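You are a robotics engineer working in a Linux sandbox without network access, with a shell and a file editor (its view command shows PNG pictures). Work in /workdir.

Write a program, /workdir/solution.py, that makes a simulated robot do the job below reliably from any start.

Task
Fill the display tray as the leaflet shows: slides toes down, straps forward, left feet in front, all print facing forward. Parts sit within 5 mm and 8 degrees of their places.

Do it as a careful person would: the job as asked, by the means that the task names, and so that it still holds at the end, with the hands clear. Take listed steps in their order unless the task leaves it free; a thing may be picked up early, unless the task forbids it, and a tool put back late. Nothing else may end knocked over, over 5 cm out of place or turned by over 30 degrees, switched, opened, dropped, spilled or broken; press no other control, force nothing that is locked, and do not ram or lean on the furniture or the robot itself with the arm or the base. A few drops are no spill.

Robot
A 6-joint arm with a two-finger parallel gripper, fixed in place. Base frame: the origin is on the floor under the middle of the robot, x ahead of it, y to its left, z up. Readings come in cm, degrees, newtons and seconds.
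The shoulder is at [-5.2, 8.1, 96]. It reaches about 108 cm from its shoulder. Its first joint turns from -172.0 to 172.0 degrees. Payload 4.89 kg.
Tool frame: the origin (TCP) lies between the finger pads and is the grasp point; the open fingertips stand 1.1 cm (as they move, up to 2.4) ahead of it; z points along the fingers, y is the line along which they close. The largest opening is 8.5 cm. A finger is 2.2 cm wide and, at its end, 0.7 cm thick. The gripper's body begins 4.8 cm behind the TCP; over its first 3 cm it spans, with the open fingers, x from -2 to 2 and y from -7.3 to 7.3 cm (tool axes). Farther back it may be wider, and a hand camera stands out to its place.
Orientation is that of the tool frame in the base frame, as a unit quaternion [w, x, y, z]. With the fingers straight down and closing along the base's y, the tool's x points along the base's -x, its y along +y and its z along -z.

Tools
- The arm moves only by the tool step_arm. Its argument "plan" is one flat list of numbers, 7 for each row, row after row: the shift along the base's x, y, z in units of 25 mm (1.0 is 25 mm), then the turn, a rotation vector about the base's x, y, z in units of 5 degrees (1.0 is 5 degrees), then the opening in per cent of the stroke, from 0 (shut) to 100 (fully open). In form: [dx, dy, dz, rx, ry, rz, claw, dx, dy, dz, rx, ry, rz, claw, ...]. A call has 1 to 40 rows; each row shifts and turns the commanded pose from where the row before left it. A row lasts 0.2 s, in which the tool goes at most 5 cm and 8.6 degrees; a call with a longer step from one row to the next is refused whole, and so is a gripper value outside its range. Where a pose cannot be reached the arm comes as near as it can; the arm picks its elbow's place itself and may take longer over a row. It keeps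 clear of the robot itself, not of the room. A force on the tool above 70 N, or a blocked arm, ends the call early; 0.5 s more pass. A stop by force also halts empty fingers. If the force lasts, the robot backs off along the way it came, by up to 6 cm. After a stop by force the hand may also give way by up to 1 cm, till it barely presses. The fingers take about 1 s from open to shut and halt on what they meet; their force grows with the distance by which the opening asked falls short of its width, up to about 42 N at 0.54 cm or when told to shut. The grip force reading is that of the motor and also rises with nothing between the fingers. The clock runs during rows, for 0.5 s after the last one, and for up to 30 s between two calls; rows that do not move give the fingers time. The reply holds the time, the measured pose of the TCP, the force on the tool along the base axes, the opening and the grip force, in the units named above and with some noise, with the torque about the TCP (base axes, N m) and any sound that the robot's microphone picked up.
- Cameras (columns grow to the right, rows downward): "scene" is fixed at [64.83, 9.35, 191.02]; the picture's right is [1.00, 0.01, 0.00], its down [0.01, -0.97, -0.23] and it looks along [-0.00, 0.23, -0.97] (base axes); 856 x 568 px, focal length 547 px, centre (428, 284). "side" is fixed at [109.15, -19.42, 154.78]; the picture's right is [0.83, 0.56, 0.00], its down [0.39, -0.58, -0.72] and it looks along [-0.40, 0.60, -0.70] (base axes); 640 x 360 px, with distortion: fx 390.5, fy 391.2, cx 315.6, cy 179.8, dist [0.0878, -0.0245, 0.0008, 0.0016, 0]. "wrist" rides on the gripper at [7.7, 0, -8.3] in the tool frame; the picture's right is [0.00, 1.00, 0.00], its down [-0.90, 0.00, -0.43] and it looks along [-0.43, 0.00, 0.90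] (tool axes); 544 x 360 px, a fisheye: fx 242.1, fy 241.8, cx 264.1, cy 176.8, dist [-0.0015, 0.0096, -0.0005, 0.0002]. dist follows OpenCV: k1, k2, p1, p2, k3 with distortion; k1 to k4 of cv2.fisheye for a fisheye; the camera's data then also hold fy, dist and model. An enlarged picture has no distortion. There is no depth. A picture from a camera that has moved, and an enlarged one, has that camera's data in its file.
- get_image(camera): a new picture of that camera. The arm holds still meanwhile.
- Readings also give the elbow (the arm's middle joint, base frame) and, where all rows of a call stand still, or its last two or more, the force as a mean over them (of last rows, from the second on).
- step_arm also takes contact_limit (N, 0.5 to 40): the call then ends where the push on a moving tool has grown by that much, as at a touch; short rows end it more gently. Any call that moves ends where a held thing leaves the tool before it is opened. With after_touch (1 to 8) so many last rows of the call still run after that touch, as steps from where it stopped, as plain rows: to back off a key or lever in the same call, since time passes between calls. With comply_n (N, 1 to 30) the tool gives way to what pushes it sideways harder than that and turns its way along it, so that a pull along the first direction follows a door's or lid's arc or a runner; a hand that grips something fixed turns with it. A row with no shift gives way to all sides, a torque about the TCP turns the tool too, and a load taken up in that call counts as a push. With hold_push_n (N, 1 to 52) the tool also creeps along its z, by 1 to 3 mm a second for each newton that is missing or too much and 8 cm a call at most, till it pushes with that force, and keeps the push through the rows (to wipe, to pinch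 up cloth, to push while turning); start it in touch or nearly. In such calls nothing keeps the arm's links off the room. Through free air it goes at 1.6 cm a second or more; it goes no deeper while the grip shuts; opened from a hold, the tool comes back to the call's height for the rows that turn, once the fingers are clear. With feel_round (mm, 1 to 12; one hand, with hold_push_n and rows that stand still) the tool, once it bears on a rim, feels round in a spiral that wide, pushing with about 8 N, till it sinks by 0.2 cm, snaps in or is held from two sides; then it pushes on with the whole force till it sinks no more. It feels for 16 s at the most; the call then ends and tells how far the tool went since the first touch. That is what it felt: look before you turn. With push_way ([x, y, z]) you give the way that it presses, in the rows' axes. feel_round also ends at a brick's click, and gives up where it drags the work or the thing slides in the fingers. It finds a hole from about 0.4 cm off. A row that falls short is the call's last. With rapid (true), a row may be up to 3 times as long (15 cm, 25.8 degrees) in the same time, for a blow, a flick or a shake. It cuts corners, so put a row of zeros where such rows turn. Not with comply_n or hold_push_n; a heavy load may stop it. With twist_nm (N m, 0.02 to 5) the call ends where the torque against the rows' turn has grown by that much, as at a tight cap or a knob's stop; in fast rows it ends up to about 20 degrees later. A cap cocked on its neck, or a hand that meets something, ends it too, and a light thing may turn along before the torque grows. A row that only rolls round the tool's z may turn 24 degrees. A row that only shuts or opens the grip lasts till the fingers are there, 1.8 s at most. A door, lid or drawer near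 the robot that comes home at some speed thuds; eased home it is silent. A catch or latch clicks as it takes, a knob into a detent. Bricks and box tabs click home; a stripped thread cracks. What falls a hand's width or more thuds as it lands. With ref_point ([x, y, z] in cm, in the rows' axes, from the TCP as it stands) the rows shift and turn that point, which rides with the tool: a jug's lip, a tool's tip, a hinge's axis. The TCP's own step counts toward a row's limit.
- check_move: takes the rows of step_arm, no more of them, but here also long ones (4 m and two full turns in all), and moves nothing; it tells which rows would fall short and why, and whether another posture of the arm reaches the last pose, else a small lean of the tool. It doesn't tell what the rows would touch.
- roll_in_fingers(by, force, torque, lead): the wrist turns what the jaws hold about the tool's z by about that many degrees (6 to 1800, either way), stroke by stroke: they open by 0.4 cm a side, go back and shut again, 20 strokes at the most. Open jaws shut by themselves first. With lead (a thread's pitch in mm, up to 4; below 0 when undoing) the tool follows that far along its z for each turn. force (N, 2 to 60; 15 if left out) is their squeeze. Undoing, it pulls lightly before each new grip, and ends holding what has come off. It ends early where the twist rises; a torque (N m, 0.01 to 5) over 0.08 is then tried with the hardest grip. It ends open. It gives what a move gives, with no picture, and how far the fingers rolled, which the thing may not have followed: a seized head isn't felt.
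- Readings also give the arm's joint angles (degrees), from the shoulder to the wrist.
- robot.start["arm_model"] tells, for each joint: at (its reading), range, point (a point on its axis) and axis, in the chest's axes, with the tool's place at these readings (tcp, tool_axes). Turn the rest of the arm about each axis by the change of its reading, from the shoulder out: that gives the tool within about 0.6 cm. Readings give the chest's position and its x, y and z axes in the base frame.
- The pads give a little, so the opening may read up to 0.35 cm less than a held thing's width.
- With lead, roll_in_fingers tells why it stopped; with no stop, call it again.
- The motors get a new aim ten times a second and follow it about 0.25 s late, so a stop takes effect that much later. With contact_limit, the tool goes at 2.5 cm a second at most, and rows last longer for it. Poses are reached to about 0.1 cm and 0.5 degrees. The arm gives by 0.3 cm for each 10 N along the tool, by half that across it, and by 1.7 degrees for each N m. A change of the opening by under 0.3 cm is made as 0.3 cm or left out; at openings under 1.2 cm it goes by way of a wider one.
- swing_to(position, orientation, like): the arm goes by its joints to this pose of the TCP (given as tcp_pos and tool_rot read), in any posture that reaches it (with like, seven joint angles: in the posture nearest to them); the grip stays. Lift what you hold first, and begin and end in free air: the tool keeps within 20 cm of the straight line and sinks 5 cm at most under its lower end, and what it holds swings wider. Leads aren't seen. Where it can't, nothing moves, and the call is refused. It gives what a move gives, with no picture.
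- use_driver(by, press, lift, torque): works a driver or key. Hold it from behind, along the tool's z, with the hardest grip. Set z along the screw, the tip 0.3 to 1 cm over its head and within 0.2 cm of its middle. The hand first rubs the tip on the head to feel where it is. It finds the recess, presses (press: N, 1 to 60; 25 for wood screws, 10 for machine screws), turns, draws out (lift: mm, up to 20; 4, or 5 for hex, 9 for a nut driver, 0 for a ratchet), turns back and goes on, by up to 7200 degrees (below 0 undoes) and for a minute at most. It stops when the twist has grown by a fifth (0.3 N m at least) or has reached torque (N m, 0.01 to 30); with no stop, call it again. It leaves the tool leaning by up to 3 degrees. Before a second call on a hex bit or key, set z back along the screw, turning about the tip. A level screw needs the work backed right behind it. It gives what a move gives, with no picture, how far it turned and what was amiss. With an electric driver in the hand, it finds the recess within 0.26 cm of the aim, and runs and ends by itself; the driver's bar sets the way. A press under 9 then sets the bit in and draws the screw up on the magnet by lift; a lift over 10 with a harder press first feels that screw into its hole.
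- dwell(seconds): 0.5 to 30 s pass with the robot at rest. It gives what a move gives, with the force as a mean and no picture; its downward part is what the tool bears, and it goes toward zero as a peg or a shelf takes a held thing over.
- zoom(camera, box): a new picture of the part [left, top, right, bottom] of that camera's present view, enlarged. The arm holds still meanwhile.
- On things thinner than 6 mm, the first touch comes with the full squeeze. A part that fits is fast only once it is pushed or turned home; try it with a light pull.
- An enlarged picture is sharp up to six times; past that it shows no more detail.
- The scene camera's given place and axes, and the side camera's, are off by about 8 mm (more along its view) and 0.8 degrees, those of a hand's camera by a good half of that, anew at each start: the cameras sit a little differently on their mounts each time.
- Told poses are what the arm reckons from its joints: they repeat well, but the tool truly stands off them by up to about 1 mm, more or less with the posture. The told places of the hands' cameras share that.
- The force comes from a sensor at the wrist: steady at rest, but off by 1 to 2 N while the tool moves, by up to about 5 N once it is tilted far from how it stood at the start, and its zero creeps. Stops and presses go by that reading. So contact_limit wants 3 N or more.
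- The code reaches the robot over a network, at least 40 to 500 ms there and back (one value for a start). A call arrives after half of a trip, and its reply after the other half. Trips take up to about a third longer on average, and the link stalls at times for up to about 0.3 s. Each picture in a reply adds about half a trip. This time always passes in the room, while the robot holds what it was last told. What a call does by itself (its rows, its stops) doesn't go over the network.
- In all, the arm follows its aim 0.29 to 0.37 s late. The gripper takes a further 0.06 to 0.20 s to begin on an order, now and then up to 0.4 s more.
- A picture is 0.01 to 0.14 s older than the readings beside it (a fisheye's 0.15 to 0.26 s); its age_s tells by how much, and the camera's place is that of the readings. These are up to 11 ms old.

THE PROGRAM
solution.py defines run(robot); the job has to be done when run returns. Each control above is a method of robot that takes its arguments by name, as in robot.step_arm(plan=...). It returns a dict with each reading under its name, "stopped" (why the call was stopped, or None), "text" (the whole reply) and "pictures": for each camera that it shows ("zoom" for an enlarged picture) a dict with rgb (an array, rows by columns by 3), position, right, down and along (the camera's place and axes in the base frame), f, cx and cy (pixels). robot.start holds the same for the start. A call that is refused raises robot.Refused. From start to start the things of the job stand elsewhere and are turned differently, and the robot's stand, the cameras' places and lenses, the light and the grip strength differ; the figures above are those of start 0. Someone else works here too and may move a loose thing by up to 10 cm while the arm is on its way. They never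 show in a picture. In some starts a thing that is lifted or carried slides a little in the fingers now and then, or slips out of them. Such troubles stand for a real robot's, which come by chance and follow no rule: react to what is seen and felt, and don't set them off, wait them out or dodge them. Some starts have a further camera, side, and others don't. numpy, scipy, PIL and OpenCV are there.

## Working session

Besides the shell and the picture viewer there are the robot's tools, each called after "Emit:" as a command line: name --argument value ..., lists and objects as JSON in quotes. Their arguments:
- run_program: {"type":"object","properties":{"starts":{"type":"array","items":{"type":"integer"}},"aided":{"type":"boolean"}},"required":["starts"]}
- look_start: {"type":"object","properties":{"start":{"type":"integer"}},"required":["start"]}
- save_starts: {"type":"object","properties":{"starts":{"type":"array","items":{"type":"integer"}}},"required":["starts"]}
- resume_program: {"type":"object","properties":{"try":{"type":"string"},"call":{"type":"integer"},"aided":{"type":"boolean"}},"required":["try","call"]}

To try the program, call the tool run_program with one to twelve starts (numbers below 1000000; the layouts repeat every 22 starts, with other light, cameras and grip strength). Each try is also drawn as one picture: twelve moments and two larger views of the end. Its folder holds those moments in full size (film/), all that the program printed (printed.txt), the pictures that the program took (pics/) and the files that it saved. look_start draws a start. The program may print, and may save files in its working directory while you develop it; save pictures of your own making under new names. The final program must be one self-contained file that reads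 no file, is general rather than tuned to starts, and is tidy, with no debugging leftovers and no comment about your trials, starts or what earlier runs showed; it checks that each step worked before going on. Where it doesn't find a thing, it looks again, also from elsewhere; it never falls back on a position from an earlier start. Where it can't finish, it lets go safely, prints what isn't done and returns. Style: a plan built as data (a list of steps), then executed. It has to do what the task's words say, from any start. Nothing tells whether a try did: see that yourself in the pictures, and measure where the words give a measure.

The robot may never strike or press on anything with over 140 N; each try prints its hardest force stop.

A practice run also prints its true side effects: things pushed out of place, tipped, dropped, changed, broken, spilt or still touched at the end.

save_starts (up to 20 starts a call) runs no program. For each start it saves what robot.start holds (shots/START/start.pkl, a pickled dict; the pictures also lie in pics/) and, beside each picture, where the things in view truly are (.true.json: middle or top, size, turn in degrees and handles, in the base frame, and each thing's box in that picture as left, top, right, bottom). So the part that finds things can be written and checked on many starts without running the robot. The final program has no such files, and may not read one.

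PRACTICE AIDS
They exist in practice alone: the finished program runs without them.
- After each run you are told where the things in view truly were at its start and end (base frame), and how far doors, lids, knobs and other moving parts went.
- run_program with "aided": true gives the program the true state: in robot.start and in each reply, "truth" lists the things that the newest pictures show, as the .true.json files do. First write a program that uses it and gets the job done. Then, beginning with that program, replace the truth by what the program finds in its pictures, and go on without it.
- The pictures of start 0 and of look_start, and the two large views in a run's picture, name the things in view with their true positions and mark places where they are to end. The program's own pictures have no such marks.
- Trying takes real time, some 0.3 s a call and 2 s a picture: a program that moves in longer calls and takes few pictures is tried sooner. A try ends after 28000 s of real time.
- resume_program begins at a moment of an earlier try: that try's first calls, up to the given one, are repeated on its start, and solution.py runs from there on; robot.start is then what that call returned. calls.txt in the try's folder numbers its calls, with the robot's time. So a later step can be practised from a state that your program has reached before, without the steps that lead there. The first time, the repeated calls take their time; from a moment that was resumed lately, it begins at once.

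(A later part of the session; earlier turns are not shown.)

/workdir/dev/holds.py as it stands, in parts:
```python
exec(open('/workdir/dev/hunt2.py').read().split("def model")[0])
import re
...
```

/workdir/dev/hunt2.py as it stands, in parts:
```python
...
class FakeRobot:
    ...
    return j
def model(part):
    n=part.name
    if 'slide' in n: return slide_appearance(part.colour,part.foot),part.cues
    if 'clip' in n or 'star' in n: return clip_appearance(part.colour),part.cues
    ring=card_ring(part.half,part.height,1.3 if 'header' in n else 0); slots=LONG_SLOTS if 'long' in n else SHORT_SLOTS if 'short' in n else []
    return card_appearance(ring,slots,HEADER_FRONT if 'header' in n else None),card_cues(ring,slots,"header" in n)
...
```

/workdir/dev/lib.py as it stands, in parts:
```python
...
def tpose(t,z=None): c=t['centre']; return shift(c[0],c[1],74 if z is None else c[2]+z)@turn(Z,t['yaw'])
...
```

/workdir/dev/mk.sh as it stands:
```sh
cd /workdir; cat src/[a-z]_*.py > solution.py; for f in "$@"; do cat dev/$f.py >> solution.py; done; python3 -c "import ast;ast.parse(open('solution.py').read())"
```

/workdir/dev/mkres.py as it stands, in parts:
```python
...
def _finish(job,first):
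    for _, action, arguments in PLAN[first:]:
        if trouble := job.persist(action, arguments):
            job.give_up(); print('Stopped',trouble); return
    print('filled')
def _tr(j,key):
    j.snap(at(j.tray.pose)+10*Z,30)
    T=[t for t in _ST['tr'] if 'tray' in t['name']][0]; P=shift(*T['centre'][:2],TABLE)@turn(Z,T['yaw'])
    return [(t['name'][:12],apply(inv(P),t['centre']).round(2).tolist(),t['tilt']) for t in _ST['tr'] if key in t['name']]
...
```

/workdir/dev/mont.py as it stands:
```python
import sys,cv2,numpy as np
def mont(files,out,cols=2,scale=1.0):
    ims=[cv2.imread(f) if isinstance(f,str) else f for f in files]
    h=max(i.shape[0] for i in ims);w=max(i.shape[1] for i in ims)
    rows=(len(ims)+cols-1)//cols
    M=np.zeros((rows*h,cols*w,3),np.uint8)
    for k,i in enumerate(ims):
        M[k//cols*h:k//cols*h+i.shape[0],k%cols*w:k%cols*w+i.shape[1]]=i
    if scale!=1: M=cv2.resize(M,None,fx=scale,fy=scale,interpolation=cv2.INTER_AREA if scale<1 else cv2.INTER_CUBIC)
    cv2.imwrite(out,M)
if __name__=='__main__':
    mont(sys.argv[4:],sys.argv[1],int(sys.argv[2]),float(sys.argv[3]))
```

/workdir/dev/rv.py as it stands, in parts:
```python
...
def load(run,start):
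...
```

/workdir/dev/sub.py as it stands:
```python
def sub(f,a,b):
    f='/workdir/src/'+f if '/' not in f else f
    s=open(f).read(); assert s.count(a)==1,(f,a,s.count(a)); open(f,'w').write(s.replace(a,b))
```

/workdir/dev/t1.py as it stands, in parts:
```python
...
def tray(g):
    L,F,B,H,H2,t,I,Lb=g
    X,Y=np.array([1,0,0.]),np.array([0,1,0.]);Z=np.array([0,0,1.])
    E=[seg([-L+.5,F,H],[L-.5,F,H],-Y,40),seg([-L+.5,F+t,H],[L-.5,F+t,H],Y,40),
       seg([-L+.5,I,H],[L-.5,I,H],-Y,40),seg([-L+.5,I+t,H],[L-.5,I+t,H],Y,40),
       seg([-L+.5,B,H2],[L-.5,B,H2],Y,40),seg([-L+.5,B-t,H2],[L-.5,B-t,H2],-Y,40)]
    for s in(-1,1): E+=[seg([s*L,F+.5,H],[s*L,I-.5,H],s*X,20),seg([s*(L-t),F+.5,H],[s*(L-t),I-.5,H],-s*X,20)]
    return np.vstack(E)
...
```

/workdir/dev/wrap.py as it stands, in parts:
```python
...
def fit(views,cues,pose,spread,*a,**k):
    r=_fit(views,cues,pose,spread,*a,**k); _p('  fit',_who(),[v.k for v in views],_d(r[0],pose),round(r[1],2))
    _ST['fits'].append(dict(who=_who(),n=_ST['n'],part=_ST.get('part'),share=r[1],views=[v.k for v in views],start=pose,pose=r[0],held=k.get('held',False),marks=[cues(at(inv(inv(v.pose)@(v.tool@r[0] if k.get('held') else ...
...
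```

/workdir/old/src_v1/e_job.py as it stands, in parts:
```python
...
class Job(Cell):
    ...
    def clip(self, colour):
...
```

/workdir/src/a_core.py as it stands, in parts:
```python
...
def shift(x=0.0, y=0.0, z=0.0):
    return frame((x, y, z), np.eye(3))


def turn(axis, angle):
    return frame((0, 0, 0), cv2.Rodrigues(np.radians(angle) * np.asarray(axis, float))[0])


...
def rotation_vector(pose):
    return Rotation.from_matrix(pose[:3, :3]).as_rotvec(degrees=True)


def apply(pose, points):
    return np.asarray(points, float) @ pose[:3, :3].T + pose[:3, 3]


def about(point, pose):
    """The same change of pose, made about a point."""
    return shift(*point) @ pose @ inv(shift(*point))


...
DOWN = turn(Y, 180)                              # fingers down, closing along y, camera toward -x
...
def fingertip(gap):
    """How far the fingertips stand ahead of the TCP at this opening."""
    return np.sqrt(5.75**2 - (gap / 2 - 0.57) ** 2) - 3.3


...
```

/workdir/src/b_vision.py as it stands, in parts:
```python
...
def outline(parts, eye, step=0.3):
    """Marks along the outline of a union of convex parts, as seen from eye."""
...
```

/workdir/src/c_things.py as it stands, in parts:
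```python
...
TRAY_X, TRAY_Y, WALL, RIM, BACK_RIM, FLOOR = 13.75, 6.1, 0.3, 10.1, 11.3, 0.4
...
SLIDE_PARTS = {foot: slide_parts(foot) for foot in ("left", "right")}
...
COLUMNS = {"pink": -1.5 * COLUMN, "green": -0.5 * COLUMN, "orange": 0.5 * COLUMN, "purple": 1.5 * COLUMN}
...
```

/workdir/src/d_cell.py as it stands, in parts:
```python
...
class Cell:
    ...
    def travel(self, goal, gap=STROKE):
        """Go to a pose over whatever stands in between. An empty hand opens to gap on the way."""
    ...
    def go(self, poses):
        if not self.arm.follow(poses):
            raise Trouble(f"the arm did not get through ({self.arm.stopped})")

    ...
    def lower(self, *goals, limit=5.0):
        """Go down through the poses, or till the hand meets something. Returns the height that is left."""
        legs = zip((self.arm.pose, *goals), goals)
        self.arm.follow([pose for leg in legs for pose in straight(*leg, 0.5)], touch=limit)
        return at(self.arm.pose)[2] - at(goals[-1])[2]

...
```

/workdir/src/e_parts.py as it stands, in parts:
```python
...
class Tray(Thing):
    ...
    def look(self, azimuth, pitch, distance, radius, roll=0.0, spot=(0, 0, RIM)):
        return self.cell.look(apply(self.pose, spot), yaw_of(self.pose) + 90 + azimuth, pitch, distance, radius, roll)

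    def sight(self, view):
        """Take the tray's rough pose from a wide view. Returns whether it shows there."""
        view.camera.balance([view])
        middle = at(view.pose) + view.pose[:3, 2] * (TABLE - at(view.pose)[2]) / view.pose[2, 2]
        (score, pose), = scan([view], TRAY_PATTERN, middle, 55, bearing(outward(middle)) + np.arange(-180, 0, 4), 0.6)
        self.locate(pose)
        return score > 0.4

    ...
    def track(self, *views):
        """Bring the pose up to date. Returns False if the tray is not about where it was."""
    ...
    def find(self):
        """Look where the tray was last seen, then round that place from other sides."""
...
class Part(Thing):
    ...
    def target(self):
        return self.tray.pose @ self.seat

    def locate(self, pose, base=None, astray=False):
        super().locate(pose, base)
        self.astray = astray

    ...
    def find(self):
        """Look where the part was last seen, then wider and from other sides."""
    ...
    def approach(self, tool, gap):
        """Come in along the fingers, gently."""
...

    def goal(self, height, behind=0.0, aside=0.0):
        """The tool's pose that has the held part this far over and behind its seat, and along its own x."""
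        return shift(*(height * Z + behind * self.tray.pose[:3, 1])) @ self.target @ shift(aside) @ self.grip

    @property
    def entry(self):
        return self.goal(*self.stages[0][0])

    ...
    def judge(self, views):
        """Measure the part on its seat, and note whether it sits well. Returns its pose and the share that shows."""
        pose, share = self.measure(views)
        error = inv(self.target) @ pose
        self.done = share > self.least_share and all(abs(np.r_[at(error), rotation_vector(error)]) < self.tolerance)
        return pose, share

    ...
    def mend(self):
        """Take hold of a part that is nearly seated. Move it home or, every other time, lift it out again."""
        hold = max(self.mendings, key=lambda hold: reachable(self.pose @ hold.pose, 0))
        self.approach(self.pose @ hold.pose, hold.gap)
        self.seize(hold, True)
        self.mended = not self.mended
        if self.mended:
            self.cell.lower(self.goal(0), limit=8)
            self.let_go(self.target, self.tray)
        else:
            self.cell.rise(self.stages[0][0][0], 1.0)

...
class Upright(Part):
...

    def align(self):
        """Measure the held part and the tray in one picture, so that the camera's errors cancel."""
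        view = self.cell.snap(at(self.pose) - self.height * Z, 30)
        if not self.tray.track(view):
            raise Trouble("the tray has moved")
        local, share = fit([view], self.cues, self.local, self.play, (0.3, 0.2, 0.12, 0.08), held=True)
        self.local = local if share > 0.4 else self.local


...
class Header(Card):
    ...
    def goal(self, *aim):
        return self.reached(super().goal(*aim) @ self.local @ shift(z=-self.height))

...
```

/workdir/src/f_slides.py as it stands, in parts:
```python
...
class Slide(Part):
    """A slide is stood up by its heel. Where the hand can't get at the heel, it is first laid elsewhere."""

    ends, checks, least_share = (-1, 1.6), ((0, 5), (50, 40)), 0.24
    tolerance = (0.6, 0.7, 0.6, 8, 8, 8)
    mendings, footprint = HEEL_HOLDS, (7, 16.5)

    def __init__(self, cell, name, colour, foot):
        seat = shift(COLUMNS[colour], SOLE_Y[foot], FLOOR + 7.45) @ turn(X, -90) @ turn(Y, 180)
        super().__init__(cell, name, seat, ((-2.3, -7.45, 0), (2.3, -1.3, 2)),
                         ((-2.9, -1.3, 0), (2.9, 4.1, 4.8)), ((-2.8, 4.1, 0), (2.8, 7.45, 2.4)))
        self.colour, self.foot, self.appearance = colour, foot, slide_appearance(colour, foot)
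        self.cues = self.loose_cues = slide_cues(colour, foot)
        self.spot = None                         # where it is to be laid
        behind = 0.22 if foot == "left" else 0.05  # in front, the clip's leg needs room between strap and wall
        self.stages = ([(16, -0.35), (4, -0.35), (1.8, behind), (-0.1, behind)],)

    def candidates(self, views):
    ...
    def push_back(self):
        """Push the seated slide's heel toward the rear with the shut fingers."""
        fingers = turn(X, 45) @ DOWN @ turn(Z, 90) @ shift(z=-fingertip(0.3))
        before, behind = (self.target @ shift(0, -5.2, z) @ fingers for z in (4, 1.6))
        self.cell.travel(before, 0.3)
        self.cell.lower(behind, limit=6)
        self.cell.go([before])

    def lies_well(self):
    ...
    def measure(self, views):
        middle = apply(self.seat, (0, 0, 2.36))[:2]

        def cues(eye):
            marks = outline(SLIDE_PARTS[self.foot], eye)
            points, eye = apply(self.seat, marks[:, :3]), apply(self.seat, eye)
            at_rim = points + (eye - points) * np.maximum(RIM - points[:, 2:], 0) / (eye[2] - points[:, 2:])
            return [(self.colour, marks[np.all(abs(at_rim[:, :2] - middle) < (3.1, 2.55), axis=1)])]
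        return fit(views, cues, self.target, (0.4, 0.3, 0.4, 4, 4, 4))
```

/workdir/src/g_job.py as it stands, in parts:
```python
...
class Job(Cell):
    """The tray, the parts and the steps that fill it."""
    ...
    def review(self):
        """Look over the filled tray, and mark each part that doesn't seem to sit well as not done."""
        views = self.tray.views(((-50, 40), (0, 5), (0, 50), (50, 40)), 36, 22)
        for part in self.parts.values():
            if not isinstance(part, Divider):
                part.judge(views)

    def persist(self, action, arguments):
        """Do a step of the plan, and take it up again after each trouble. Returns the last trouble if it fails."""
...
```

```bash
cd /workdir && cat > dev/t32.py <<'EOF'
exec(open('/workdir/dev/rv.py').read().split("if __name__")[0])
np.set_printoptions(suppress=True,precision=2,linewidth=200)
j=None
rows=[]
for d in sorted(glob.glob('/workdir/runs/02[257]_start*')):
    D=pickle.load(open(d+'/dev.pkl','rb'))
    for f in D['fits']:
        if not f['who'].startswith('measure<judge') or abs(f['start'][2,1]+1)>.01: continue
        m=D['views'][f['views'][-1]]; c=apply(f['start'],(0,0,2.36))
        T=[t for t in m['truth'] or [] if 'slide' in t['name'] and norm(t['centre']-c)<1.5]
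        TT=[t for t in m['truth'] or [] if 'tray' in t['name']]
        if not T or not TT: continue
        t=T[0]; tc=apply(inv(tpose(TT[0])),t['centre']); nom=(2.46 if tc[1]>0 else -3.11)
        e=inv(f['start'])@f['pose']
        heel_est=-apply(e,(0,-7,1))[2]+1
        heel_true=tc[1]-nom+7*np.sin(np.radians(90-t['tilt']))
        rows.append((len(f['views']),tc[1]>0,t['tilt'],heel_true,heel_est,rotation_vector(e)[0],f['share']))
R=np.array(rows,float)
for nv in (2,4):
  for back in (0,1):
    S=R[(R[:,0]==nv)&(R[:,1]==back)]; U=S[S[:,2]>86]
    print(nv,back,len(S),'tilts',dict(zip(*np.unique(S[:,2],return_counts=True))),'\n  heel est range',U[:,4].min().round(2),U[:,4].max().round(2),'err',(U[:,4]-U[:,3]).mean().round(2),(U[:,4]-U[:,3]).std().round(2),'rx',U[:,5].min().round(1),U[:,5].max().round(1),'share',U[:,6].min().round(2)); print(S[S[:,2]<=86])
EOF
python3 dev/t32.py; python3 dev/rv.py 27 114 3 0.9 0 14 15 41 42 43 44
```

```text
2 0 69 tilts {np.float64(81.0): np.int64(1), np.float64(82.0): np.int64(1), np.float64(90.0): np.int64(52), np.float64(91.0): np.int64(10), np.float64(92.0): np.int64(4), np.float64(94.0): np.int64(1)} 
  heel est range -0.23 0.41 err 0.13 0.08 rx -0.2 4.2 share 0.35
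[[ 2.    0.   82.    1.03  0.69  5.44  0.5 ]
 [ 2.    0.   81.    0.98  0.82  5.6   0.51]]
2 1 73 tilts {np.float64(87.0): np.int64(3), np.float64(90.0): np.int64(67), np.float64(91.0): np.int64(1), np.float64(92.0): np.int64(2)} 
  heel est range -0.15 0.68 err 0.12 0.09 rx -0.6 5.3 share 0.42
[]
4 0 60 tilts {np.float64(80.0): np.int64(1), np.float64(81.0): np.int64(1), np.float64(82.0): np.int64(1), np.float64(89.0): np.int64(1), np.float64(90.0): np.int64(55), np.float64(91.0): np.int64(1)} 
  heel est range -0.22 0.48 err 0.1 0.09 rx -0.7 3.9 share 0.33
[[ 4.    0.   82.    1.1   0.85  5.93  0.52]
 [ 4.    0.   80.    1.27  0.98  7.09  0.47]
 [ 4.    0.   81.    1.2   0.73  4.39  0.46]]
4 1 60 tilts {np.float64(80.0): np.int64(1), np.float64(89.0): np.int64(1), np.float64(90.0): np.int64(57), np.float64(91.0): np.int64(1)} 
  heel est range -0.26 0.51 err 0.11 0.11 rx -1.1 3.7 share 0.41
[[ 4.    1.   80.    0.74  0.55  4.95  0.44]]
```

View /workdir/v/a.png

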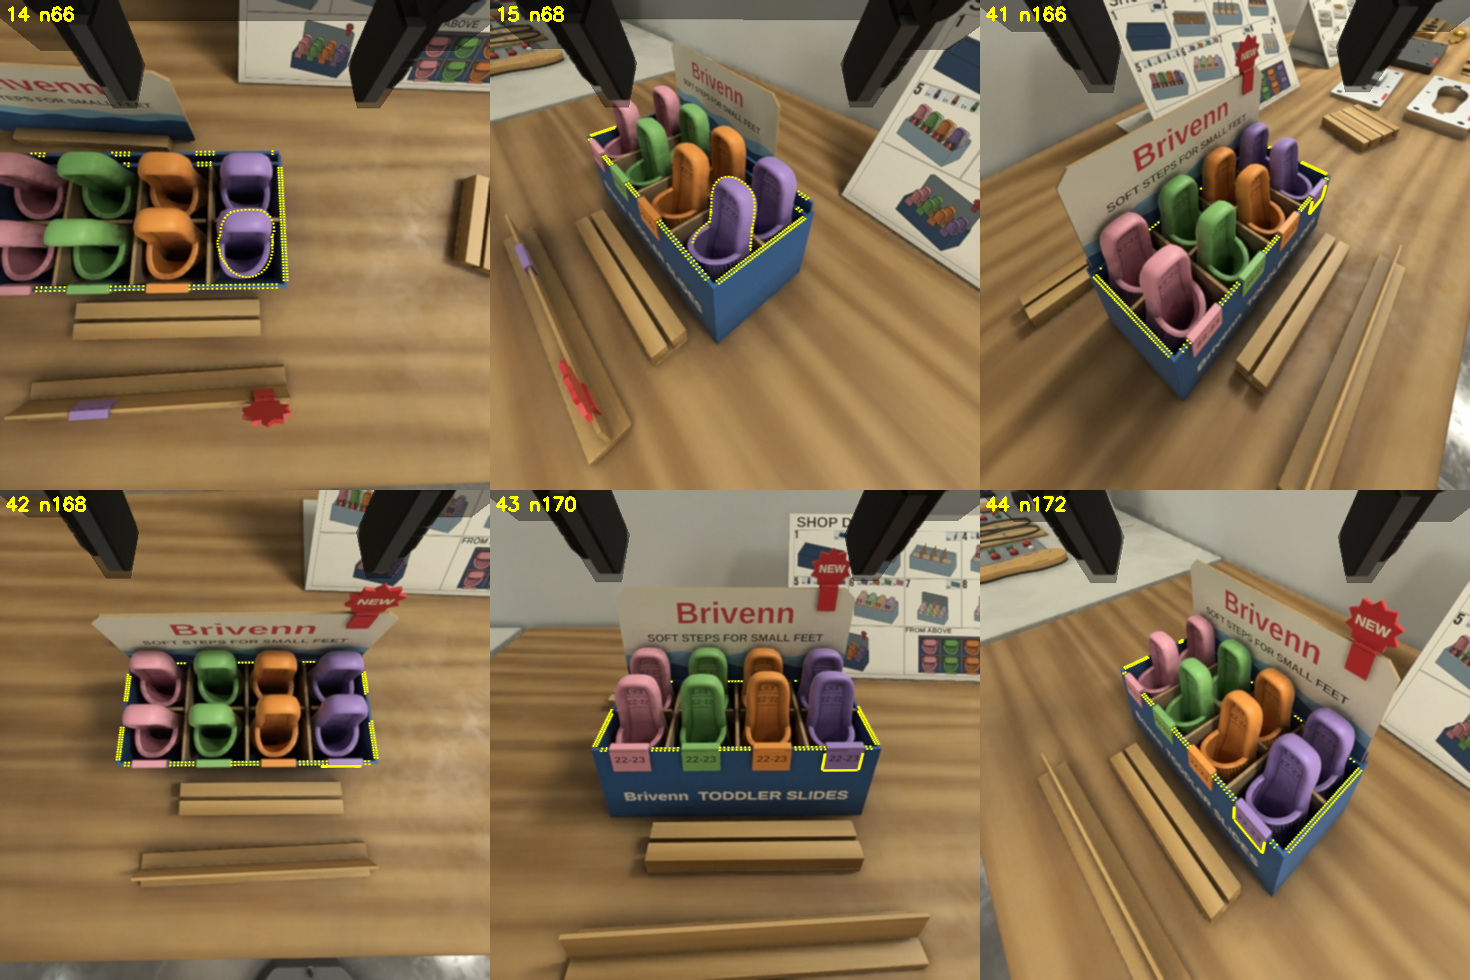

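```bash
cd /workdir && grep -E "truth .* (7[0-9]|8[0-8])\. *\] from|sits.*, (7[0-9]|8[0-8])\)" runs/02[125]_start*/log.txt | grep -E "slide|left-|right-" | cut -c1-200; grep -B14 -E "sits.*purple left slide.*, 82\)" runs/025_start101/log.txt | grep -v "fit track" | cut -c1-170
```

```text
runs/022_start101/log.txt:[212 454s]   sits advance<_ipart purple right slide True err [-0.26 -0.11  0.06  4.75 -0.27 -1.89] true [10.46  2.52  7.9 ] (180, 87)
runs/022_start101/log.txt:[330 747s]    truth purple right-f [ 65.3  51.2  81.9 133.   87. ] from [ 65.   50.9  81.9 133.   90. ]
runs/022_start101/log.txt:[411 947s]    truth purple right-f [ 64.7  51.3  82.  133.   77. ] from [ 65.3  51.2  81.9 133.   87. ]
runs/022_start101/log.txt:[418 961s]    truth purple right-f [ 65.   51.5  82.  134.   77. ] from [ 64.7  51.3  82.  133.   77. ]
runs/022_start101/log.txt:[537 1265s]    truth purple right-f [ 65.2  51.7  82.  134.   77. ] from [ 65.   51.5  82.  134.   77. ]
runs/022_start101/log.txt:[601 1386s]    truth purple right-f [ 65.4  51.9  82.  135.   77. ] from [ 65.2  51.7  82.  134.   77. ]
runs/022_start101/log.txt:[619 1418s]    truth purple right-f [ 65.2  51.8  82.  135.   81. ] from [ 65.4  51.9  82.  135.   77. ]
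runs/022_start104/log.txt:[174 365s]   sits advance<_ipart orange right slide True err [-0.03 -0.17 -0.    4.1  -2.04 -0.15] true [3.42 2.53 7.9 ] (180, 87)
runs/022_start4/log.txt:[170 335s]   sits advance<_ipart green right slide True err [ 0.2   0.06 -0.03  5.3  -0.7   1.09] true [-3.22  2.6   7.9 ] (181, 87)
runs/022_start4/log.txt:[466 1035s]    truth green right-fo [ 46.1  71.1  81.9 134.   87. ] from [ 45.9  70.9  81.9 135.   87. ]
runs/025_start101/log.txt:[281 637s]   sits advance<_ipart purple left slide True err [ 0.09 -0.23 -0.02  5.44 -1.03 -0.74] true [10.13 -3.18  8.  ] (182, 82)
runs/025_start101/log.txt:[436 975s]    truth purple left-fo [ 60.8  47.8  82.  131.   82. ] from [ 60.6  47.5  82.  133.   82. ]
[270 612s]   fit fitted<sight [83] [-0.01  0.2   0.27  4.22  0.02 -0.1 ] 0.79
[270 612s]   fit fitted<sight [83] [ 0.01 -0.02 -0.33  0.21  0.15 -0.51] 0.75
[270 612s]   fit fitted<sight [83] [-0.11 -0.22 -0.12 -1.08 -0.06  0.57] 0.45
[270 612s]   fit fitted<sight [83] [-0.2  -0.38 -0.01 -1.52 -0.16  1.28] 0.35
[270 612s]   fit fitted<sight [83] [-0.23  0.1  -0.01 -3.08 -0.2   0.67] 0.27
[275 626s]   lower feed<put left 0.17 off [-0.13  0.02 -0.12 -0.15 -0.16 -0.08] F [-0.41  0.39  2.19] w 2.59
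[276 628s]   grip let_go<put 5.8 -> 5.79
[281 637s]   fit measure<judge [84, 85] [ 0.09 -0.23 -0.02  5.44 -1.03 -0.74] 0.5
[281 637s]   sits advance<_ipart purple left slide True err [ 0.09 -0.23 -0.02  5.44 -1.03 -0.74] true [10.13 -3.18  8.  ] (182, 82)
```

```bash
cd /workdir && python3 -c "
import json
d=json.load(open('shots/0/pics/000_scene.true.json')); print(d.keys()); print(d['things'][0]); print(d['things'][5]); print({k:v for k,v in d.items() if k!='things'})
"; ls start0 start0/pics; cat start0/pics/000_scene.json | head -30
```

```text
dict_keys(['time_s', 'things'])
{'name': 'display tray', 'centre': [60.0, 50.8, 79.6], 'size': [27.5, 12.2, 11.3], 'yaw': -43.0, 'tilt': 0, 'foot_top_z': [74.0, 85.3], 'box': [343, 142, 480, 281]}
{'name': 'pink left-foot toddler slide', 'centre': [36.2, 56.3, 76.4], 'size': [5.9, 14.9, 4.8], 'yaw': -45.0, 'tilt': 0, 'foot_top_z': [74.0, 78.8], 'box': [278, 171, 335, 223]}
{'time_s': 0.0}
start0:
pics

start0/pics:
000_scene.json
000_scene.png
000_side.json
000_side.png
000_wrist.json
000_wrist.png
{"position": [64.83, 9.35, 191.02], "right": [1.0, 0.0072, 0.0], "down": [0.007, -0.9733, -0.2293], "along": [-0.0017, 0.2293, -0.9734], "f": 547.1, "cx": 428.0, "cy": 284.0, "age_s": 0.049}
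```

View /workdir/start0/pics/000_scene.png

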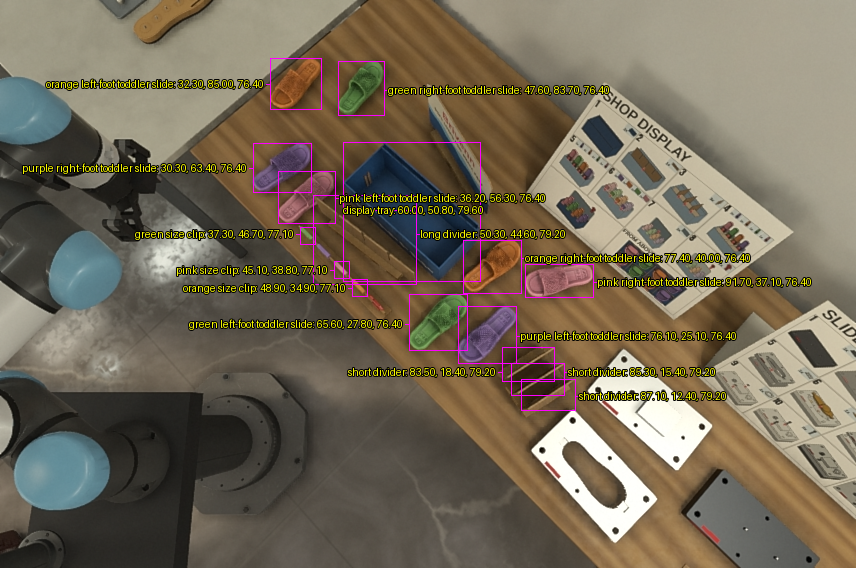

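```bash
cd /workdir && cat > dev/t33.py <<'EOF'
exec(open('/workdir/dev/hunt2.py').read().split("def model")[0])
j=Job(FakeRobot())
def cuesof(s):
    middle = apply(s.seat, (0, 0, 2.36))[:2]
    def cues(eye):
        marks = outline(SLIDE_PARTS[s.foot], eye)
        points, eye = apply(s.seat, marks[:, :3]), apply(s.seat, eye)
        at_rim = points + (eye - points) * np.maximum(RIM - points[:, 2:], 0) / (eye[2] - points[:, 2:])
        return [(s.colour, marks[np.all(abs(at_rim[:, :2] - middle) < (3.1, 2.55), axis=1)])]
    return cues
def one(d):
    rows=[]; run,st=d.split('/')[-1].split('_start'); D,view=load(run,st); V=cache(view)
    for f in D['fits']:
        if not f['who'].startswith('measure<judge') or abs(f['start'][2,1]+1)>.01: continue
        m=D['views'][f['views'][-1]]; c=apply(f['start'],(0,0,2.36))
        T=[t for t in m['truth'] or [] if 'slide' in t['name'] and norm(t['centre']-c)<1.5]
        if not T: continue
        t=T[0]; s=j.parts[t['name'].replace('-foot toddler','')]
        views=[V(k) for k in f['views']]; out=[]
        for a in (0,9):
            P,sh=fit(views,cuesof(s),f['start']@shift(z=-0.25)@about((0,-2,0),turn(X,a)),(0.4,0.15,0.1,1.5,3,3),(0.5,0.3,0.2,0.12,0.12))
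            e=inv(f['start'])@P; out+=[sh,rotation_vector(e)[0],1-apply(e,(0,-7,1))[2]]
        rows.append((len(views),s.foot=='right',t['tilt'],*out))
    return rows
from multiprocessing import Pool
cv2.setNumThreads(1)
with Pool(2) as P: R=np.array(sum(P.map(one,sorted(glob.glob('/workdir/runs/02[257]_start*')),1),[]),float)
for nv in (2,4):
  for back in (0,1):
    S=R[(R[:,0]==nv)&(R[:,1]==back)]; U=S[S[:,2]>88]; d=U[:,6]-U[:,3]
    print(nv,back,'upright: share diff',np.percentile(d,(0,10,50,90,100)),'rx0',np.percentile(U[:,4],(0,50,100)),'rx9',np.percentile(U[:,7],(0,50,100)),'heel0',np.percentile(U[:,5],(0,50,100)),'heel9',np.percentile(U[:,8],(0,50,100))); print(S[S[:,2]<=88])
EOF
python3 dev/t33.py
```

```text
2 0 upright: share diff [-0.39 -0.22 -0.09  0.02  0.15] rx0 [-2.28 -0.17  1.09] rx9 [7.45 8.86 9.65] heel0 [-0.13  0.21  0.41] heel9 [0.75 1.   1.17]
[[ 2.    0.   82.    0.3   0.15  0.25  0.51  8.61  0.94]
 [ 2.    0.   81.    0.33  0.68  0.35  0.45  8.93  1.01]]
2 1 upright: share diff [-0.38 -0.32 -0.24 -0.11 -0.02] rx0 [-1.83 -0.1   0.83] rx9 [7.3  8.58 9.24] heel0 [-0.09  0.18  0.35] heel9 [0.74 0.98 1.1 ]
[[ 2.    1.   87.    0.47  1.82  0.52  0.45  8.06  0.82]
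 [ 2.    1.   87.    0.59  1.77  0.48  0.5   7.92  0.87]
 [ 2.    1.   87.    0.45  1.78  0.52  0.54  7.33  0.78]]
4 0 upright: share diff [-0.26 -0.18 -0.07  0.01  0.05] rx0 [-0.93  0.58  1.38] rx9 [6.23 7.62 8.94] heel0 [0.03 0.28 0.42] heel9 [0.64 0.8  1.02]
[[ 4.    0.   82.    0.46  2.39  0.6   0.51  8.7   0.98]
 [ 4.    0.   80.    0.33  0.56  0.32  0.51  9.44  1.13]
 [ 4.    0.   81.    0.39  1.87  0.5   0.44  8.82  1.01]]
4 1 upright: share diff [-0.37 -0.34 -0.15 -0.03  0.01] rx0 [-2.22 -0.47  1.45] rx9 [5.7  7.2  8.99] heel0 [-0.19  0.14  0.44] heel9 [0.48 0.76 1.04]
[[ 4.    1.   80.    0.39  1.24  0.41  0.5   8.05  0.84]]
```

```bash
cd /workdir && ls runs/027_start114/state* | tail -4; tail -3 runs/027_start114/calls.txt; ls runs/025_start101/state* | tail -2; ls runs/022_start101/state* | tail -2
cat > dev/d2.py <<'EOF'
def drive(j):
    j.tray.find()
    for az in (90,-90,70):
        j.tray.track(j.tray.look(az,38,34,20))
    for x in COLUMNS.values():
        for az in (90,):
            j.tray.track(j.tray.look(az,38,26,17,spot=(x,0,RIM)))
    j.review()
EOF
python3 dev/mkres.py 25 101 486 dev/d2.py || ls runs/025_start101/state* | tail -3
```

```text
runs/027_start114/state_0152.pkl
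runs/027_start114/state_0162.pkl
runs/027_start114/state_0182.pkl
runs/027_start114/state_0192.pkl
626 1472.9 s step_arm
627 1477.6 s step_arm
628 1477.8 s zoom
runs/025_start101/state_0470.pkl
runs/025_start101/state_0480.pkl
runs/022_start101/state_0638.pkl
runs/022_start101/state_0648.pkl
runs/025_start101/state_0460.pkl
runs/025_start101/state_0470.pkl
runs/025_start101/state_0480.pklTraceback (most recent call last):
  File "/workdir/dev/mkres.py", line 4, in <module>
    S=open(f'/workdir/runs/{int(run):03d}_start{st}/state_{int(n):04d}.pkl','rb').read()
      ~~~~^^^^^^^^^^^^^^^^^^^^^^^^^^^^^^^^^^^^^^^^^^^^^^^^^^^^^^^^^^^^^^^^^^^^^^^
FileNotFoundError: [Errno 2] No such file or directory: '/workdir/runs/025_start101/state_0486.pkl'
```

```bash
cd /workdir && python3 dev/mkres.py 25 101 480 dev/d2.py
```

```text
(no output)
```

Emit:
resume_program --try "025_start101" --call 480 --aided true

```text
start 101: the program ran to its end; ended at 1118 s after 26 calls; force stops 0; side effects: none; picture: runs/028_start101/film.png
truly, at the start (base frame, cm): display tray middle [56.4, 57.1, 79.6], turned -48.0 degrees; long divider middle [47.3, 48.5, 79.2], turned -32.0 degrees; short divider middle [74.7, 21.8, 79.2], turned 40.0 degrees; short divider middle [77.0, 19.2, 79.2], turned 40.0 degrees; short divider middle [79.3, 16.5, 79.2], turned 40.0 degrees; pink left-foot toddler slide middle [32.5, 60.5, 76.4], turned -49.0 degrees; pink right-foot toddler slide middle [85.6, 38.8, 76.4], turned 124.0 degrees; pink size clip middle [41.4, 41.8, 77.1], turned -50.0 degrees; green left-foot toddler slide middle [61.6, 33.1, 76.4], turned -56.0 degrees; green right-foot toddler slide middle [40.1, 77.0, 76.4], turned -45.0 degrees; green size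 clip middle [34.4, 50.3, 77.1], turned -50.0 degrees; orange left-foot toddler slide middle [33.7, 85.8, 76.4], turned 144.0 degrees; orange right-foot toddler slide middle [73.4, 46.1, 76.4], turned -41.0 degrees; orange size clip middle [44.9, 37.6, 77.1], turned -50.0 degrees; purple left-foot toddler slide middle [66.5, 24.9, 76.4], turned 136.0 degrees; purple right-foot toddler slide middle [26.7, 66.4, 76.4], turned -47.0 degrees
truly, at the end (base frame, cm): display tray middle [56.6, 57.3, 79.6], turned -49.0 degrees; long divider middle [56.4, 57.1, 79.2], turned -49.0 degrees; short divider middle [51.8, 62.1, 79.1], turned 41.0 degrees; short divider middle [56.3, 57.0, 79.1], turned 41.0 degrees; short divider middle [60.9, 51.9, 79.1], turned 41.0 degrees; pink left-foot toddler slide middle [47.6, 63.0, 81.9], turned 132.0 degrees; pink right-foot toddler slide middle [51.9, 66.6, 81.9], turned 131.0 degrees; pink size clip middle [45.4, 61.0, 83.0], turned -49.0 degrees; green left-foot toddler slide middle [52.0, 57.8, 81.9], turned 132.0 degrees; green right-foot toddler slide middle [56.3, 61.6, 81.9], turned 132.0 degrees; green size clip middle [49.8, 56.0, 83.0], turned -49.0 degrees; orange left-foot toddler slide middle [56.6, 52.8, 81.9], turned 131.0 degrees; orange right-foot toddler slide middle [60.6, 56.3, 81.9], turned 130.0 degrees; orange size clip middle [54.3, 50.9, 83.0], turned -49.0 degrees; purple left-foot toddler slide middle [60.9, 47.8, 82.0], turned 131.0 degrees; purple right-foot toddler slide middle [65.2, 51.2, 81.9], turned 130.0 degrees
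```

```bash
cd /workdir && python3 dev/mkres.py 27 114 192 dev/d2.py
```

```text
(no output)
```

Emit:
resume_program --try "027_start114" --call 626 --aided true

```text
start 114: the program ran to its end; ended at 1532 s after 26 calls; force stops 0; side effects: none; picture: runs/029_start114/film.png
truly, at the start (base frame, cm): display tray middle [46.2, 66.6, 79.6], turned -45.0 degrees; long divider middle [40.5, 58.8, 79.2], turned -45.0 degrees; short divider middle [73.5, 39.1, 79.2], turned 25.0 degrees; short divider middle [75.0, 35.9, 79.2], turned 25.0 degrees; short divider middle [76.4, 32.7, 79.2], turned 25.0 degrees; pink left-foot toddler slide middle [25.2, 72.9, 76.4], turned -39.0 degrees; pink right-foot toddler slide middle [69.6, 48.4, 76.4], turned 126.0 degrees; pink size clip middle [34.6, 54.2, 77.1], turned -43.0 degrees; green left-foot toddler slide middle [49.6, 41.3, 76.4], turned -46.0 degrees; green right-foot toddler slide middle [33.1, 93.3, 76.4], turned -49.0 degrees; green size clip middle [26.5, 61.7, 77.1], turned -43.0 degrees; orange left-foot toddler slide middle [17.4, 95.4, 76.4], turned 131.0 degrees; orange right-foot toddler slide middle [63.1, 55.9, 76.4], turned -48.0 degrees; orange size clip middle [38.6, 50.5, 77.1], turned -43.0 degrees; purple left-foot toddler slide middle [56.2, 35.7, 76.4], turned 142.0 degrees; purple right-foot toddler slide middle [18.1, 79.3, 76.4], turned -53.0 degrees
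truly, at the end (base frame, cm): display tray middle [46.5, 66.9, 79.6], turned -46.0 degrees; long divider middle [46.4, 66.7, 79.2], turned -46.0 degrees; short divider middle [41.6, 71.5, 79.1], turned 44.0 degrees; short divider middle [46.3, 66.6, 79.1], turned 44.0 degrees; short divider middle [51.1, 61.8, 79.1], turned 44.0 degrees; pink left-foot toddler slide middle [37.4, 72.2, 81.9], turned 134.0 degrees; pink right-foot toddler slide middle [41.4, 76.0, 81.9], turned 134.0 degrees; pink size clip middle [35.2, 70.1, 83.0], turned -46.0 degrees; green left-foot toddler slide middle [42.0, 67.4, 81.9], turned 134.0 degrees; green right-foot toddler slide middle [46.1, 71.1, 81.9], turned 134.0 degrees; green size clip middle [39.9, 65.2, 83.0], turned -45.0 degrees; orange left-foot toddler slide middle [46.6, 62.4, 82.0], turned 134.0 degrees; orange right-foot toddler slide middle [50.6, 66.4, 81.9], turned 132.0 degrees; orange size clip middle [44.6, 60.4, 83.0], turned -46.0 degrees; purple left-foot toddler slide middle [51.3, 57.6, 82.0], turned 134.0 degrees; purple right-foot toddler slide middle [55.4, 61.2, 81.9], turned 133.0 degrees
```

```bash
cd /workdir && ls -d runs/02[89]*; python3 dev/rv.py 29 114 3 0.85 0 1p 2p 3p 4p 6p 7p
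```

```text
runs/028_start101
runs/029_start114
```

View /workdir/v/a.png

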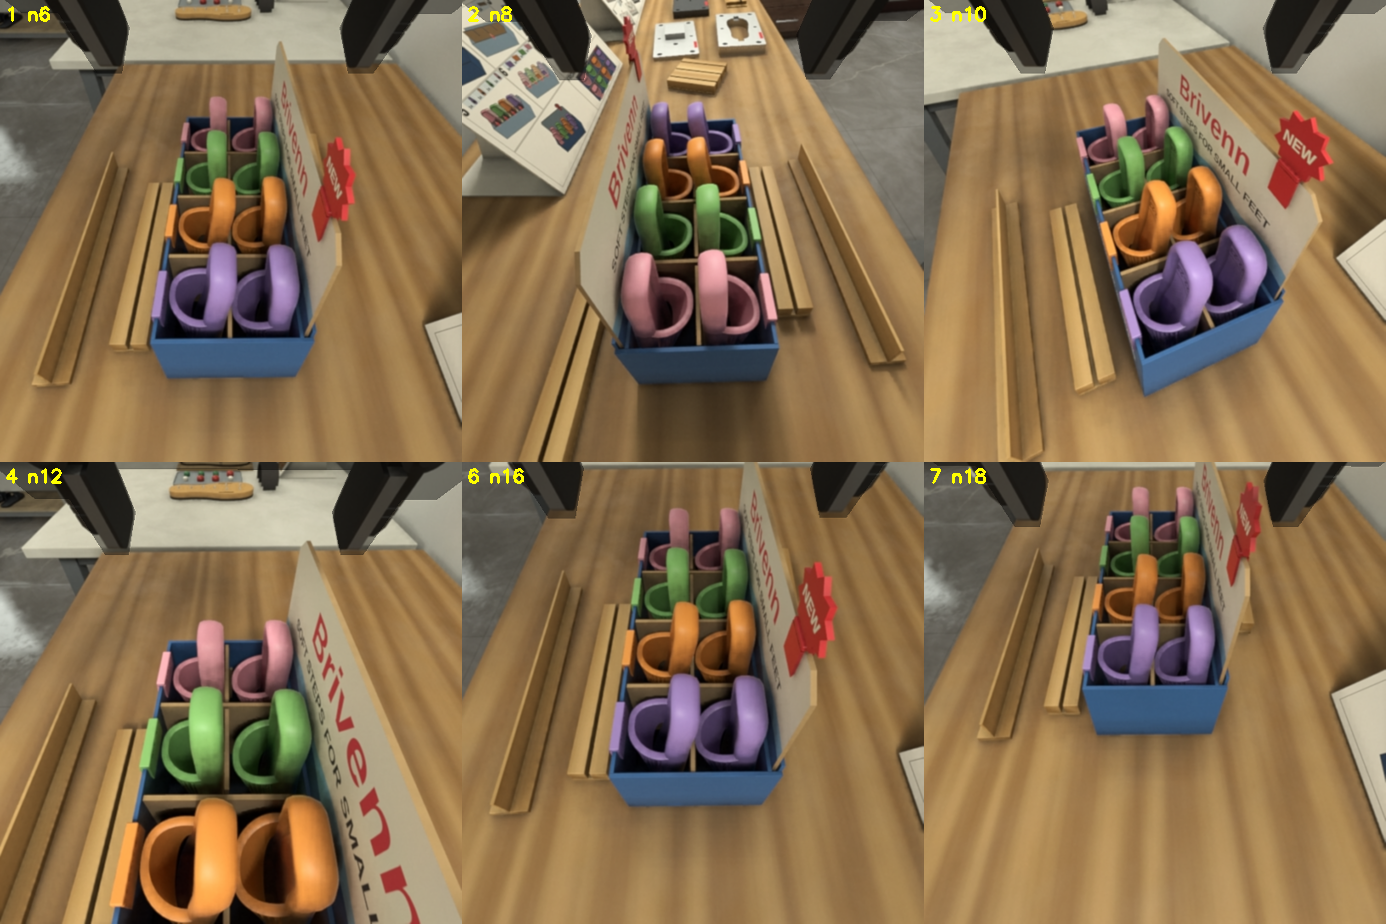

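```bash
cd /workdir && cat > dev/t34.py <<'EOF'
exec(open('/workdir/dev/t33.py').read().split("def one")[0])
for run,st in ((28,101),(29,114)):
    D,view=load(run,st); V=cache(view); j.tray.locate(D['things'][0][1])
    tr=V(3).m['truth']; TT=tpose(th(tr,'tray')[0])
    for s in j.parts.values():
        if not isinstance(s,Slide): continue
        t=th(tr,s.name.replace(' slide','-foot'))[0]; tc=apply(inv(j.tray.pose),t['centre'])
        true=tc[1]-(2.46 if tc[1]>0 else -3.11)+6*np.sin(np.radians(90-t['tilt']))
        k=4+list(COLUMNS).index(s.colour); out=[]
        for ks in ([k],[k,9],[1,2],[1,2,9],[1,2,9,10]):
            views=[V(i) for i in ks]
            P,sh=fit(views,cuesof(s),s.target@shift(z=-0.2),(0.4,0.3,0.4,6,4,4),(1,0.8,0.5,0.3,0.2,0.12,0.12))
            e=inv(s.target)@P; out+=[f'{1-apply(e,(0,-6,1))[2]:5.2f} {rotation_vector(e)[0]:4.1f} {sh:.2f}']
        print(f"{s.name[:12]:12} {t['tilt']} {true:5.2f} |",' | '.join(out))
EOF
python3 dev/t34.py
```

```text
pink right s 90  0.08 |  0.21  0.9 0.77 |  0.23  1.2 0.68 |  0.23  0.9 0.74 |  0.27  2.2 0.62 |  0.26  2.2 0.60
pink left sl 90  0.05 |  0.05 -0.4 0.66 |  0.05  0.1 0.57 |  0.21  0.6 0.54 |  0.21  0.7 0.54 |  0.21  0.7 0.52
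green right  90  0.13 |  0.29  1.7 0.79 |  0.29  1.1 0.66 |  0.22  1.2 0.62 |  0.24  1.8 0.51 |  0.21  1.0 0.53
green left s 90 -0.03 |  0.02 -0.8 0.75 |  0.02 -0.4 0.53 |  0.09 -0.7 0.59 |  0.16  0.1 0.49 |  0.13 -0.2 0.47
orange right 90 -0.09 | -0.05 -0.4 0.81 | -0.15 -0.9 0.65 | -0.09 -1.1 0.52 | -0.16 -1.3 0.55 | -0.17 -1.1 0.57
orange left  90  0.17 |  0.30  0.7 0.89 |  0.32  0.7 0.61 |  0.23  0.4 0.72 |  0.23  0.3 0.64 |  0.23  0.3 0.62
purple right 90  0.05 |  0.22  0.5 0.78 |  0.17  0.2 0.53 | -0.03 -1.3 0.52 | -0.03 -1.7 0.54 |  0.01  0.6 0.47
purple left  82  0.98 |  1.04  8.0 0.75 |  1.04  8.1 0.58 |  0.96  7.8 0.45 |  0.94  7.7 0.43 |  0.92  8.1 0.50
pink right s 90  0.08 |  0.18  0.9 0.75 |  0.21  1.0 0.57 |  0.28  0.8 0.65 |  0.30  1.1 0.54 |  0.29  0.6 0.51
pink left sl 90  0.14 |  0.07 -0.8 0.63 |  0.09  0.2 0.48 |  0.28  0.6 0.58 |  0.28  0.5 0.43 |  0.28  0.8 0.40
green right  90  0.12 |  0.29  1.9 0.74 |  0.35  1.5 0.56 |  0.33  1.9 0.66 |  0.35  1.9 0.49 |  0.33  1.7 0.51
green left s 90  0.17 |  0.21  0.4 0.67 |  0.20  0.6 0.51 |  0.29  1.6 0.47 |  0.29  1.8 0.35 |  0.31  3.0 0.37
orange right 90  0.14 |  0.16  0.4 0.78 |  0.08 -0.2 0.58 |  0.15 -1.2 0.56 |  0.10 -1.6 0.51 |  0.07 -1.2 0.55
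orange left  80  1.10 |  1.17  9.9 0.68 |  1.15  9.7 0.60 |  1.09  9.1 0.55 |  1.08  8.7 0.54 |  1.11  9.4 0.52
purple right 90  0.04 |  0.18  0.5 0.72 |  0.04 -1.4 0.48 |  0.01 -1.0 0.40 |  0.05  1.1 0.44 |  0.04  0.5 0.46
purple left  81  1.10 |  1.11  8.3 0.69 |  1.14  8.9 0.50 |  1.06  8.7 0.47 |  1.06  9.5 0.40 |  0.93  7.5 0.44
```

```bash
cd /workdir && python3 - <<'EOF'
exec(open('dev/sub.py').read())
sub('f_slides.py','''        behind = 0.22 if foot == "left" else 0.05  # in front, the clip's leg needs room between strap and wall
        self.stages = ([(16, -0.35), (4, -0.35), (1.8, behind), (-0.1, behind)],)
''','')
sub('f_slides.py','''    ends, checks, least_share = (-1, 1.6), ((0, 5), (50, 40)), 0.24
    tolerance = (0.6, 0.7, 0.6, 8, 8, 8)
''','''    stages = ([(16, -0.35), (4, -0.35), (1.8, 0.08), (-0.1, 0.08)],)
    ends, checks, least_share = (-1, 1.6), ((0, 5), (90, 38)), 0.24
    tolerance = (0.6, 0.7, 0.6, 5.5, 8, 8)
''')
sub('f_slides.py','''        """Push the seated slide's heel toward the rear with the shut fingers."""
        fingers = turn(X, 45) @ DOWN @ turn(Z, 90) @ shift(z=-fingertip(0.3))
        before, behind = (self.target @ shift(0, -5.2, z) @ fingers for z in (4, 1.6))
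        self.cell.travel(before, 0.3)
        self.cell.lower(behind, limit=6)
        self.cell.go([before])
''','''        """Reach under the seated slide's strap with the shut fingers, and push its sole to the wall behind it."""
        fingers = turn(X, 75) @ DOWN @ turn(Z, 90) @ shift(z=-fingertip(0.3))
        before, behind = (self.target @ shift(0, -0.6, z) @ fingers for z in (2.9, 2.1))
        self.approach(before, 0.3)
        self.cell.lower(behind, limit=6)
        self.cell.go([before, before @ shift(z=-4), before @ shift(z=-8)])
''')
sub('f_slides.py','''    def align(self):
        if not self.tray.track(self.sight(20)):''','''    def goal(self, height, behind=0.0, aside=0.0):
        """Near the floor the toe is swung back to the wall. Further forward, the slide would lean, or stop the clip."""
        swing = about((0, -2, 0), turn(X, -3 if height < 3 else 0))
        return super().goal(height, behind, aside) @ self.local @ swing @ self.grip

    def align(self):
        if not self.tray.track(self.sight(20)):''')
sub('f_slides.py','return fit(views, cues, self.target, (0.4, 0.3, 0.4, 4, 4, 4))','return fit(views, cues, self.target @ shift(z=-0.2), (0.4, 0.3, 0.4, 6, 4, 4), (1, 0.8, 0.5, 0.3, 0.2, 0.12))')
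sub('e_parts.py','self.cell.lower(self.goal(0), limit=8)','self.cell.lower(self.goal(0.3), self.goal(0), limit=6)')
sub('g_job.py','''        views = self.tray.views(((-50, 40), (0, 5), (0, 50), (50, 40)), 36, 22)
        for part in self.parts.values():
            if not isinstance(part, Divider):
                part.judge(views)
''','''        left, above, front, right = self.tray.views(((-90, 38), (0, 5), (0, 50), (90, 38)), 35, 21)
        for part in self.parts.values():
            if not isinstance(part, Divider):
                part.judge([left, above, right] if isinstance(part, Slide) else [above, front])
''')
EOF
cat > dev/d1.py <<'EOF'
def drive(j):
    print(_tr(j,'orange'))
    print(j.persist(Job.install,['orange clip']))
    print(_tr(j,'orange'))
    _finish(j,7)
    print(_tr(j,'foot'))
EOF
cat > dev/d3.py <<'EOF'
def drive(j):
    print(_tr(j,'foot'))
    _finish(j,9)
    print(_tr(j,''))
EOF
python3 dev/mkres.py 25 114 434 dev/d1.py
```

```text
(no output)
```

Emit:
resume_program --try "025_start114" --call 434 --aided true

```text
start 114: the program ran to its end; ended at 1233 s after 94 calls; force stops 0; side effects: none; picture: runs/030_start114/film.png
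truly, at the start (base frame, cm): display tray middle [46.2, 66.6, 79.6], turned -45.0 degrees; long divider middle [40.5, 58.8, 79.2], turned -45.0 degrees; short divider middle [73.5, 39.1, 79.2], turned 25.0 degrees; short divider middle [75.0, 35.9, 79.2], turned 25.0 degrees; short divider middle [76.4, 32.7, 79.2], turned 25.0 degrees; pink left-foot toddler slide middle [25.2, 72.9, 76.4], turned -39.0 degrees; pink right-foot toddler slide middle [69.6, 48.4, 76.4], turned 126.0 degrees; pink size clip middle [34.6, 54.2, 77.1], turned -43.0 degrees; green left-foot toddler slide middle [49.6, 41.3, 76.4], turned -46.0 degrees; green right-foot toddler slide middle [33.1, 93.3, 76.4], turned -49.0 degrees; green size clip middle [26.5, 61.7, 77.1], turned -43.0 degrees; orange left-foot toddler slide middle [17.4, 95.4, 76.4], turned 131.0 degrees; orange right-foot toddler slide middle [63.1, 55.9, 76.4], turned -48.0 degrees; orange size clip middle [38.6, 50.5, 77.1], turned -43.0 degrees; purple left-foot toddler slide middle [56.2, 35.7, 76.4], turned 142.0 degrees; purple right-foot toddler slide middle [18.1, 79.3, 76.4], turned -53.0 degrees
truly, at the end (base frame, cm): display tray middle [46.5, 66.9, 79.6], turned -46.0 degrees; long divider middle [46.4, 66.6, 79.1], turned -46.0 degrees; short divider middle [41.6, 71.5, 79.1], turned 44.0 degrees; short divider middle [46.4, 66.6, 79.1], turned 44.0 degrees; short divider middle [51.1, 61.7, 79.1], turned 45.0 degrees; pink left-foot toddler slide middle [37.4, 72.1, 81.9], turned 134.0 degrees; pink right-foot toddler slide middle [41.4, 76.0, 81.9], turned 134.0 degrees; pink size clip middle [35.2, 70.0, 83.0], turned -46.0 degrees; green left-foot toddler slide middle [42.0, 67.4, 81.9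], turned 134.0 degrees; green right-foot toddler slide middle [46.0, 71.2, 81.9], turned 134.0 degrees; green size clip middle [40.0, 65.1, 83.0], turned -46.0 degrees; orange left-foot toddler slide middle [47.1, 61.9, 81.9], turned 132.0 degrees; orange right-foot toddler slide middle [50.6, 66.3, 81.9], turned 132.0 degrees; orange size clip middle [44.5, 60.4, 83.0], turned -46.0 degrees; purple left-foot toddler slide middle [51.6, 57.6, 81.9], turned 134.0 degrees; purple right-foot toddler slide middle [55.4, 61.2, 81.9], turned 133.0 degrees
[('orange left-', [3.31, -3.34, 7.9], 90), ('orange right', [3.21, 2.46, 7.9], 90), ('orange size ', [3.36, -6.02, 9.5], 2)]
None
[('orange left-', [3.94, -3.11, 7.9], 88), ('orange right', [3.21, 2.46, 7.9], 90), ('orange size ', [3.22, -6.03, 9.0], 0)]
filled
[('pink left-fo', [-10.06, -2.93, 7.9], 90), ('pink right-f', [-10.09, 2.65, 7.9], 90), ('green left-f', [-3.49, -2.89, 7.9], 90), ('green right-', [-3.44, 2.63, 7.9], 90), ('orange left-', [4.01, -3.04, 7.9], 88), ('orange right', [3.28, 2.53, 7.9], 90), ('purple left-', [10.23, -2.79, 7.9], 90), ('purple right', [10.28, 2.44, 7.9], 90)]
```

```bash
cd /workdir && python3 dev/mkres.py 27 114 192 dev/d3.py
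```

```text
(no output)
```

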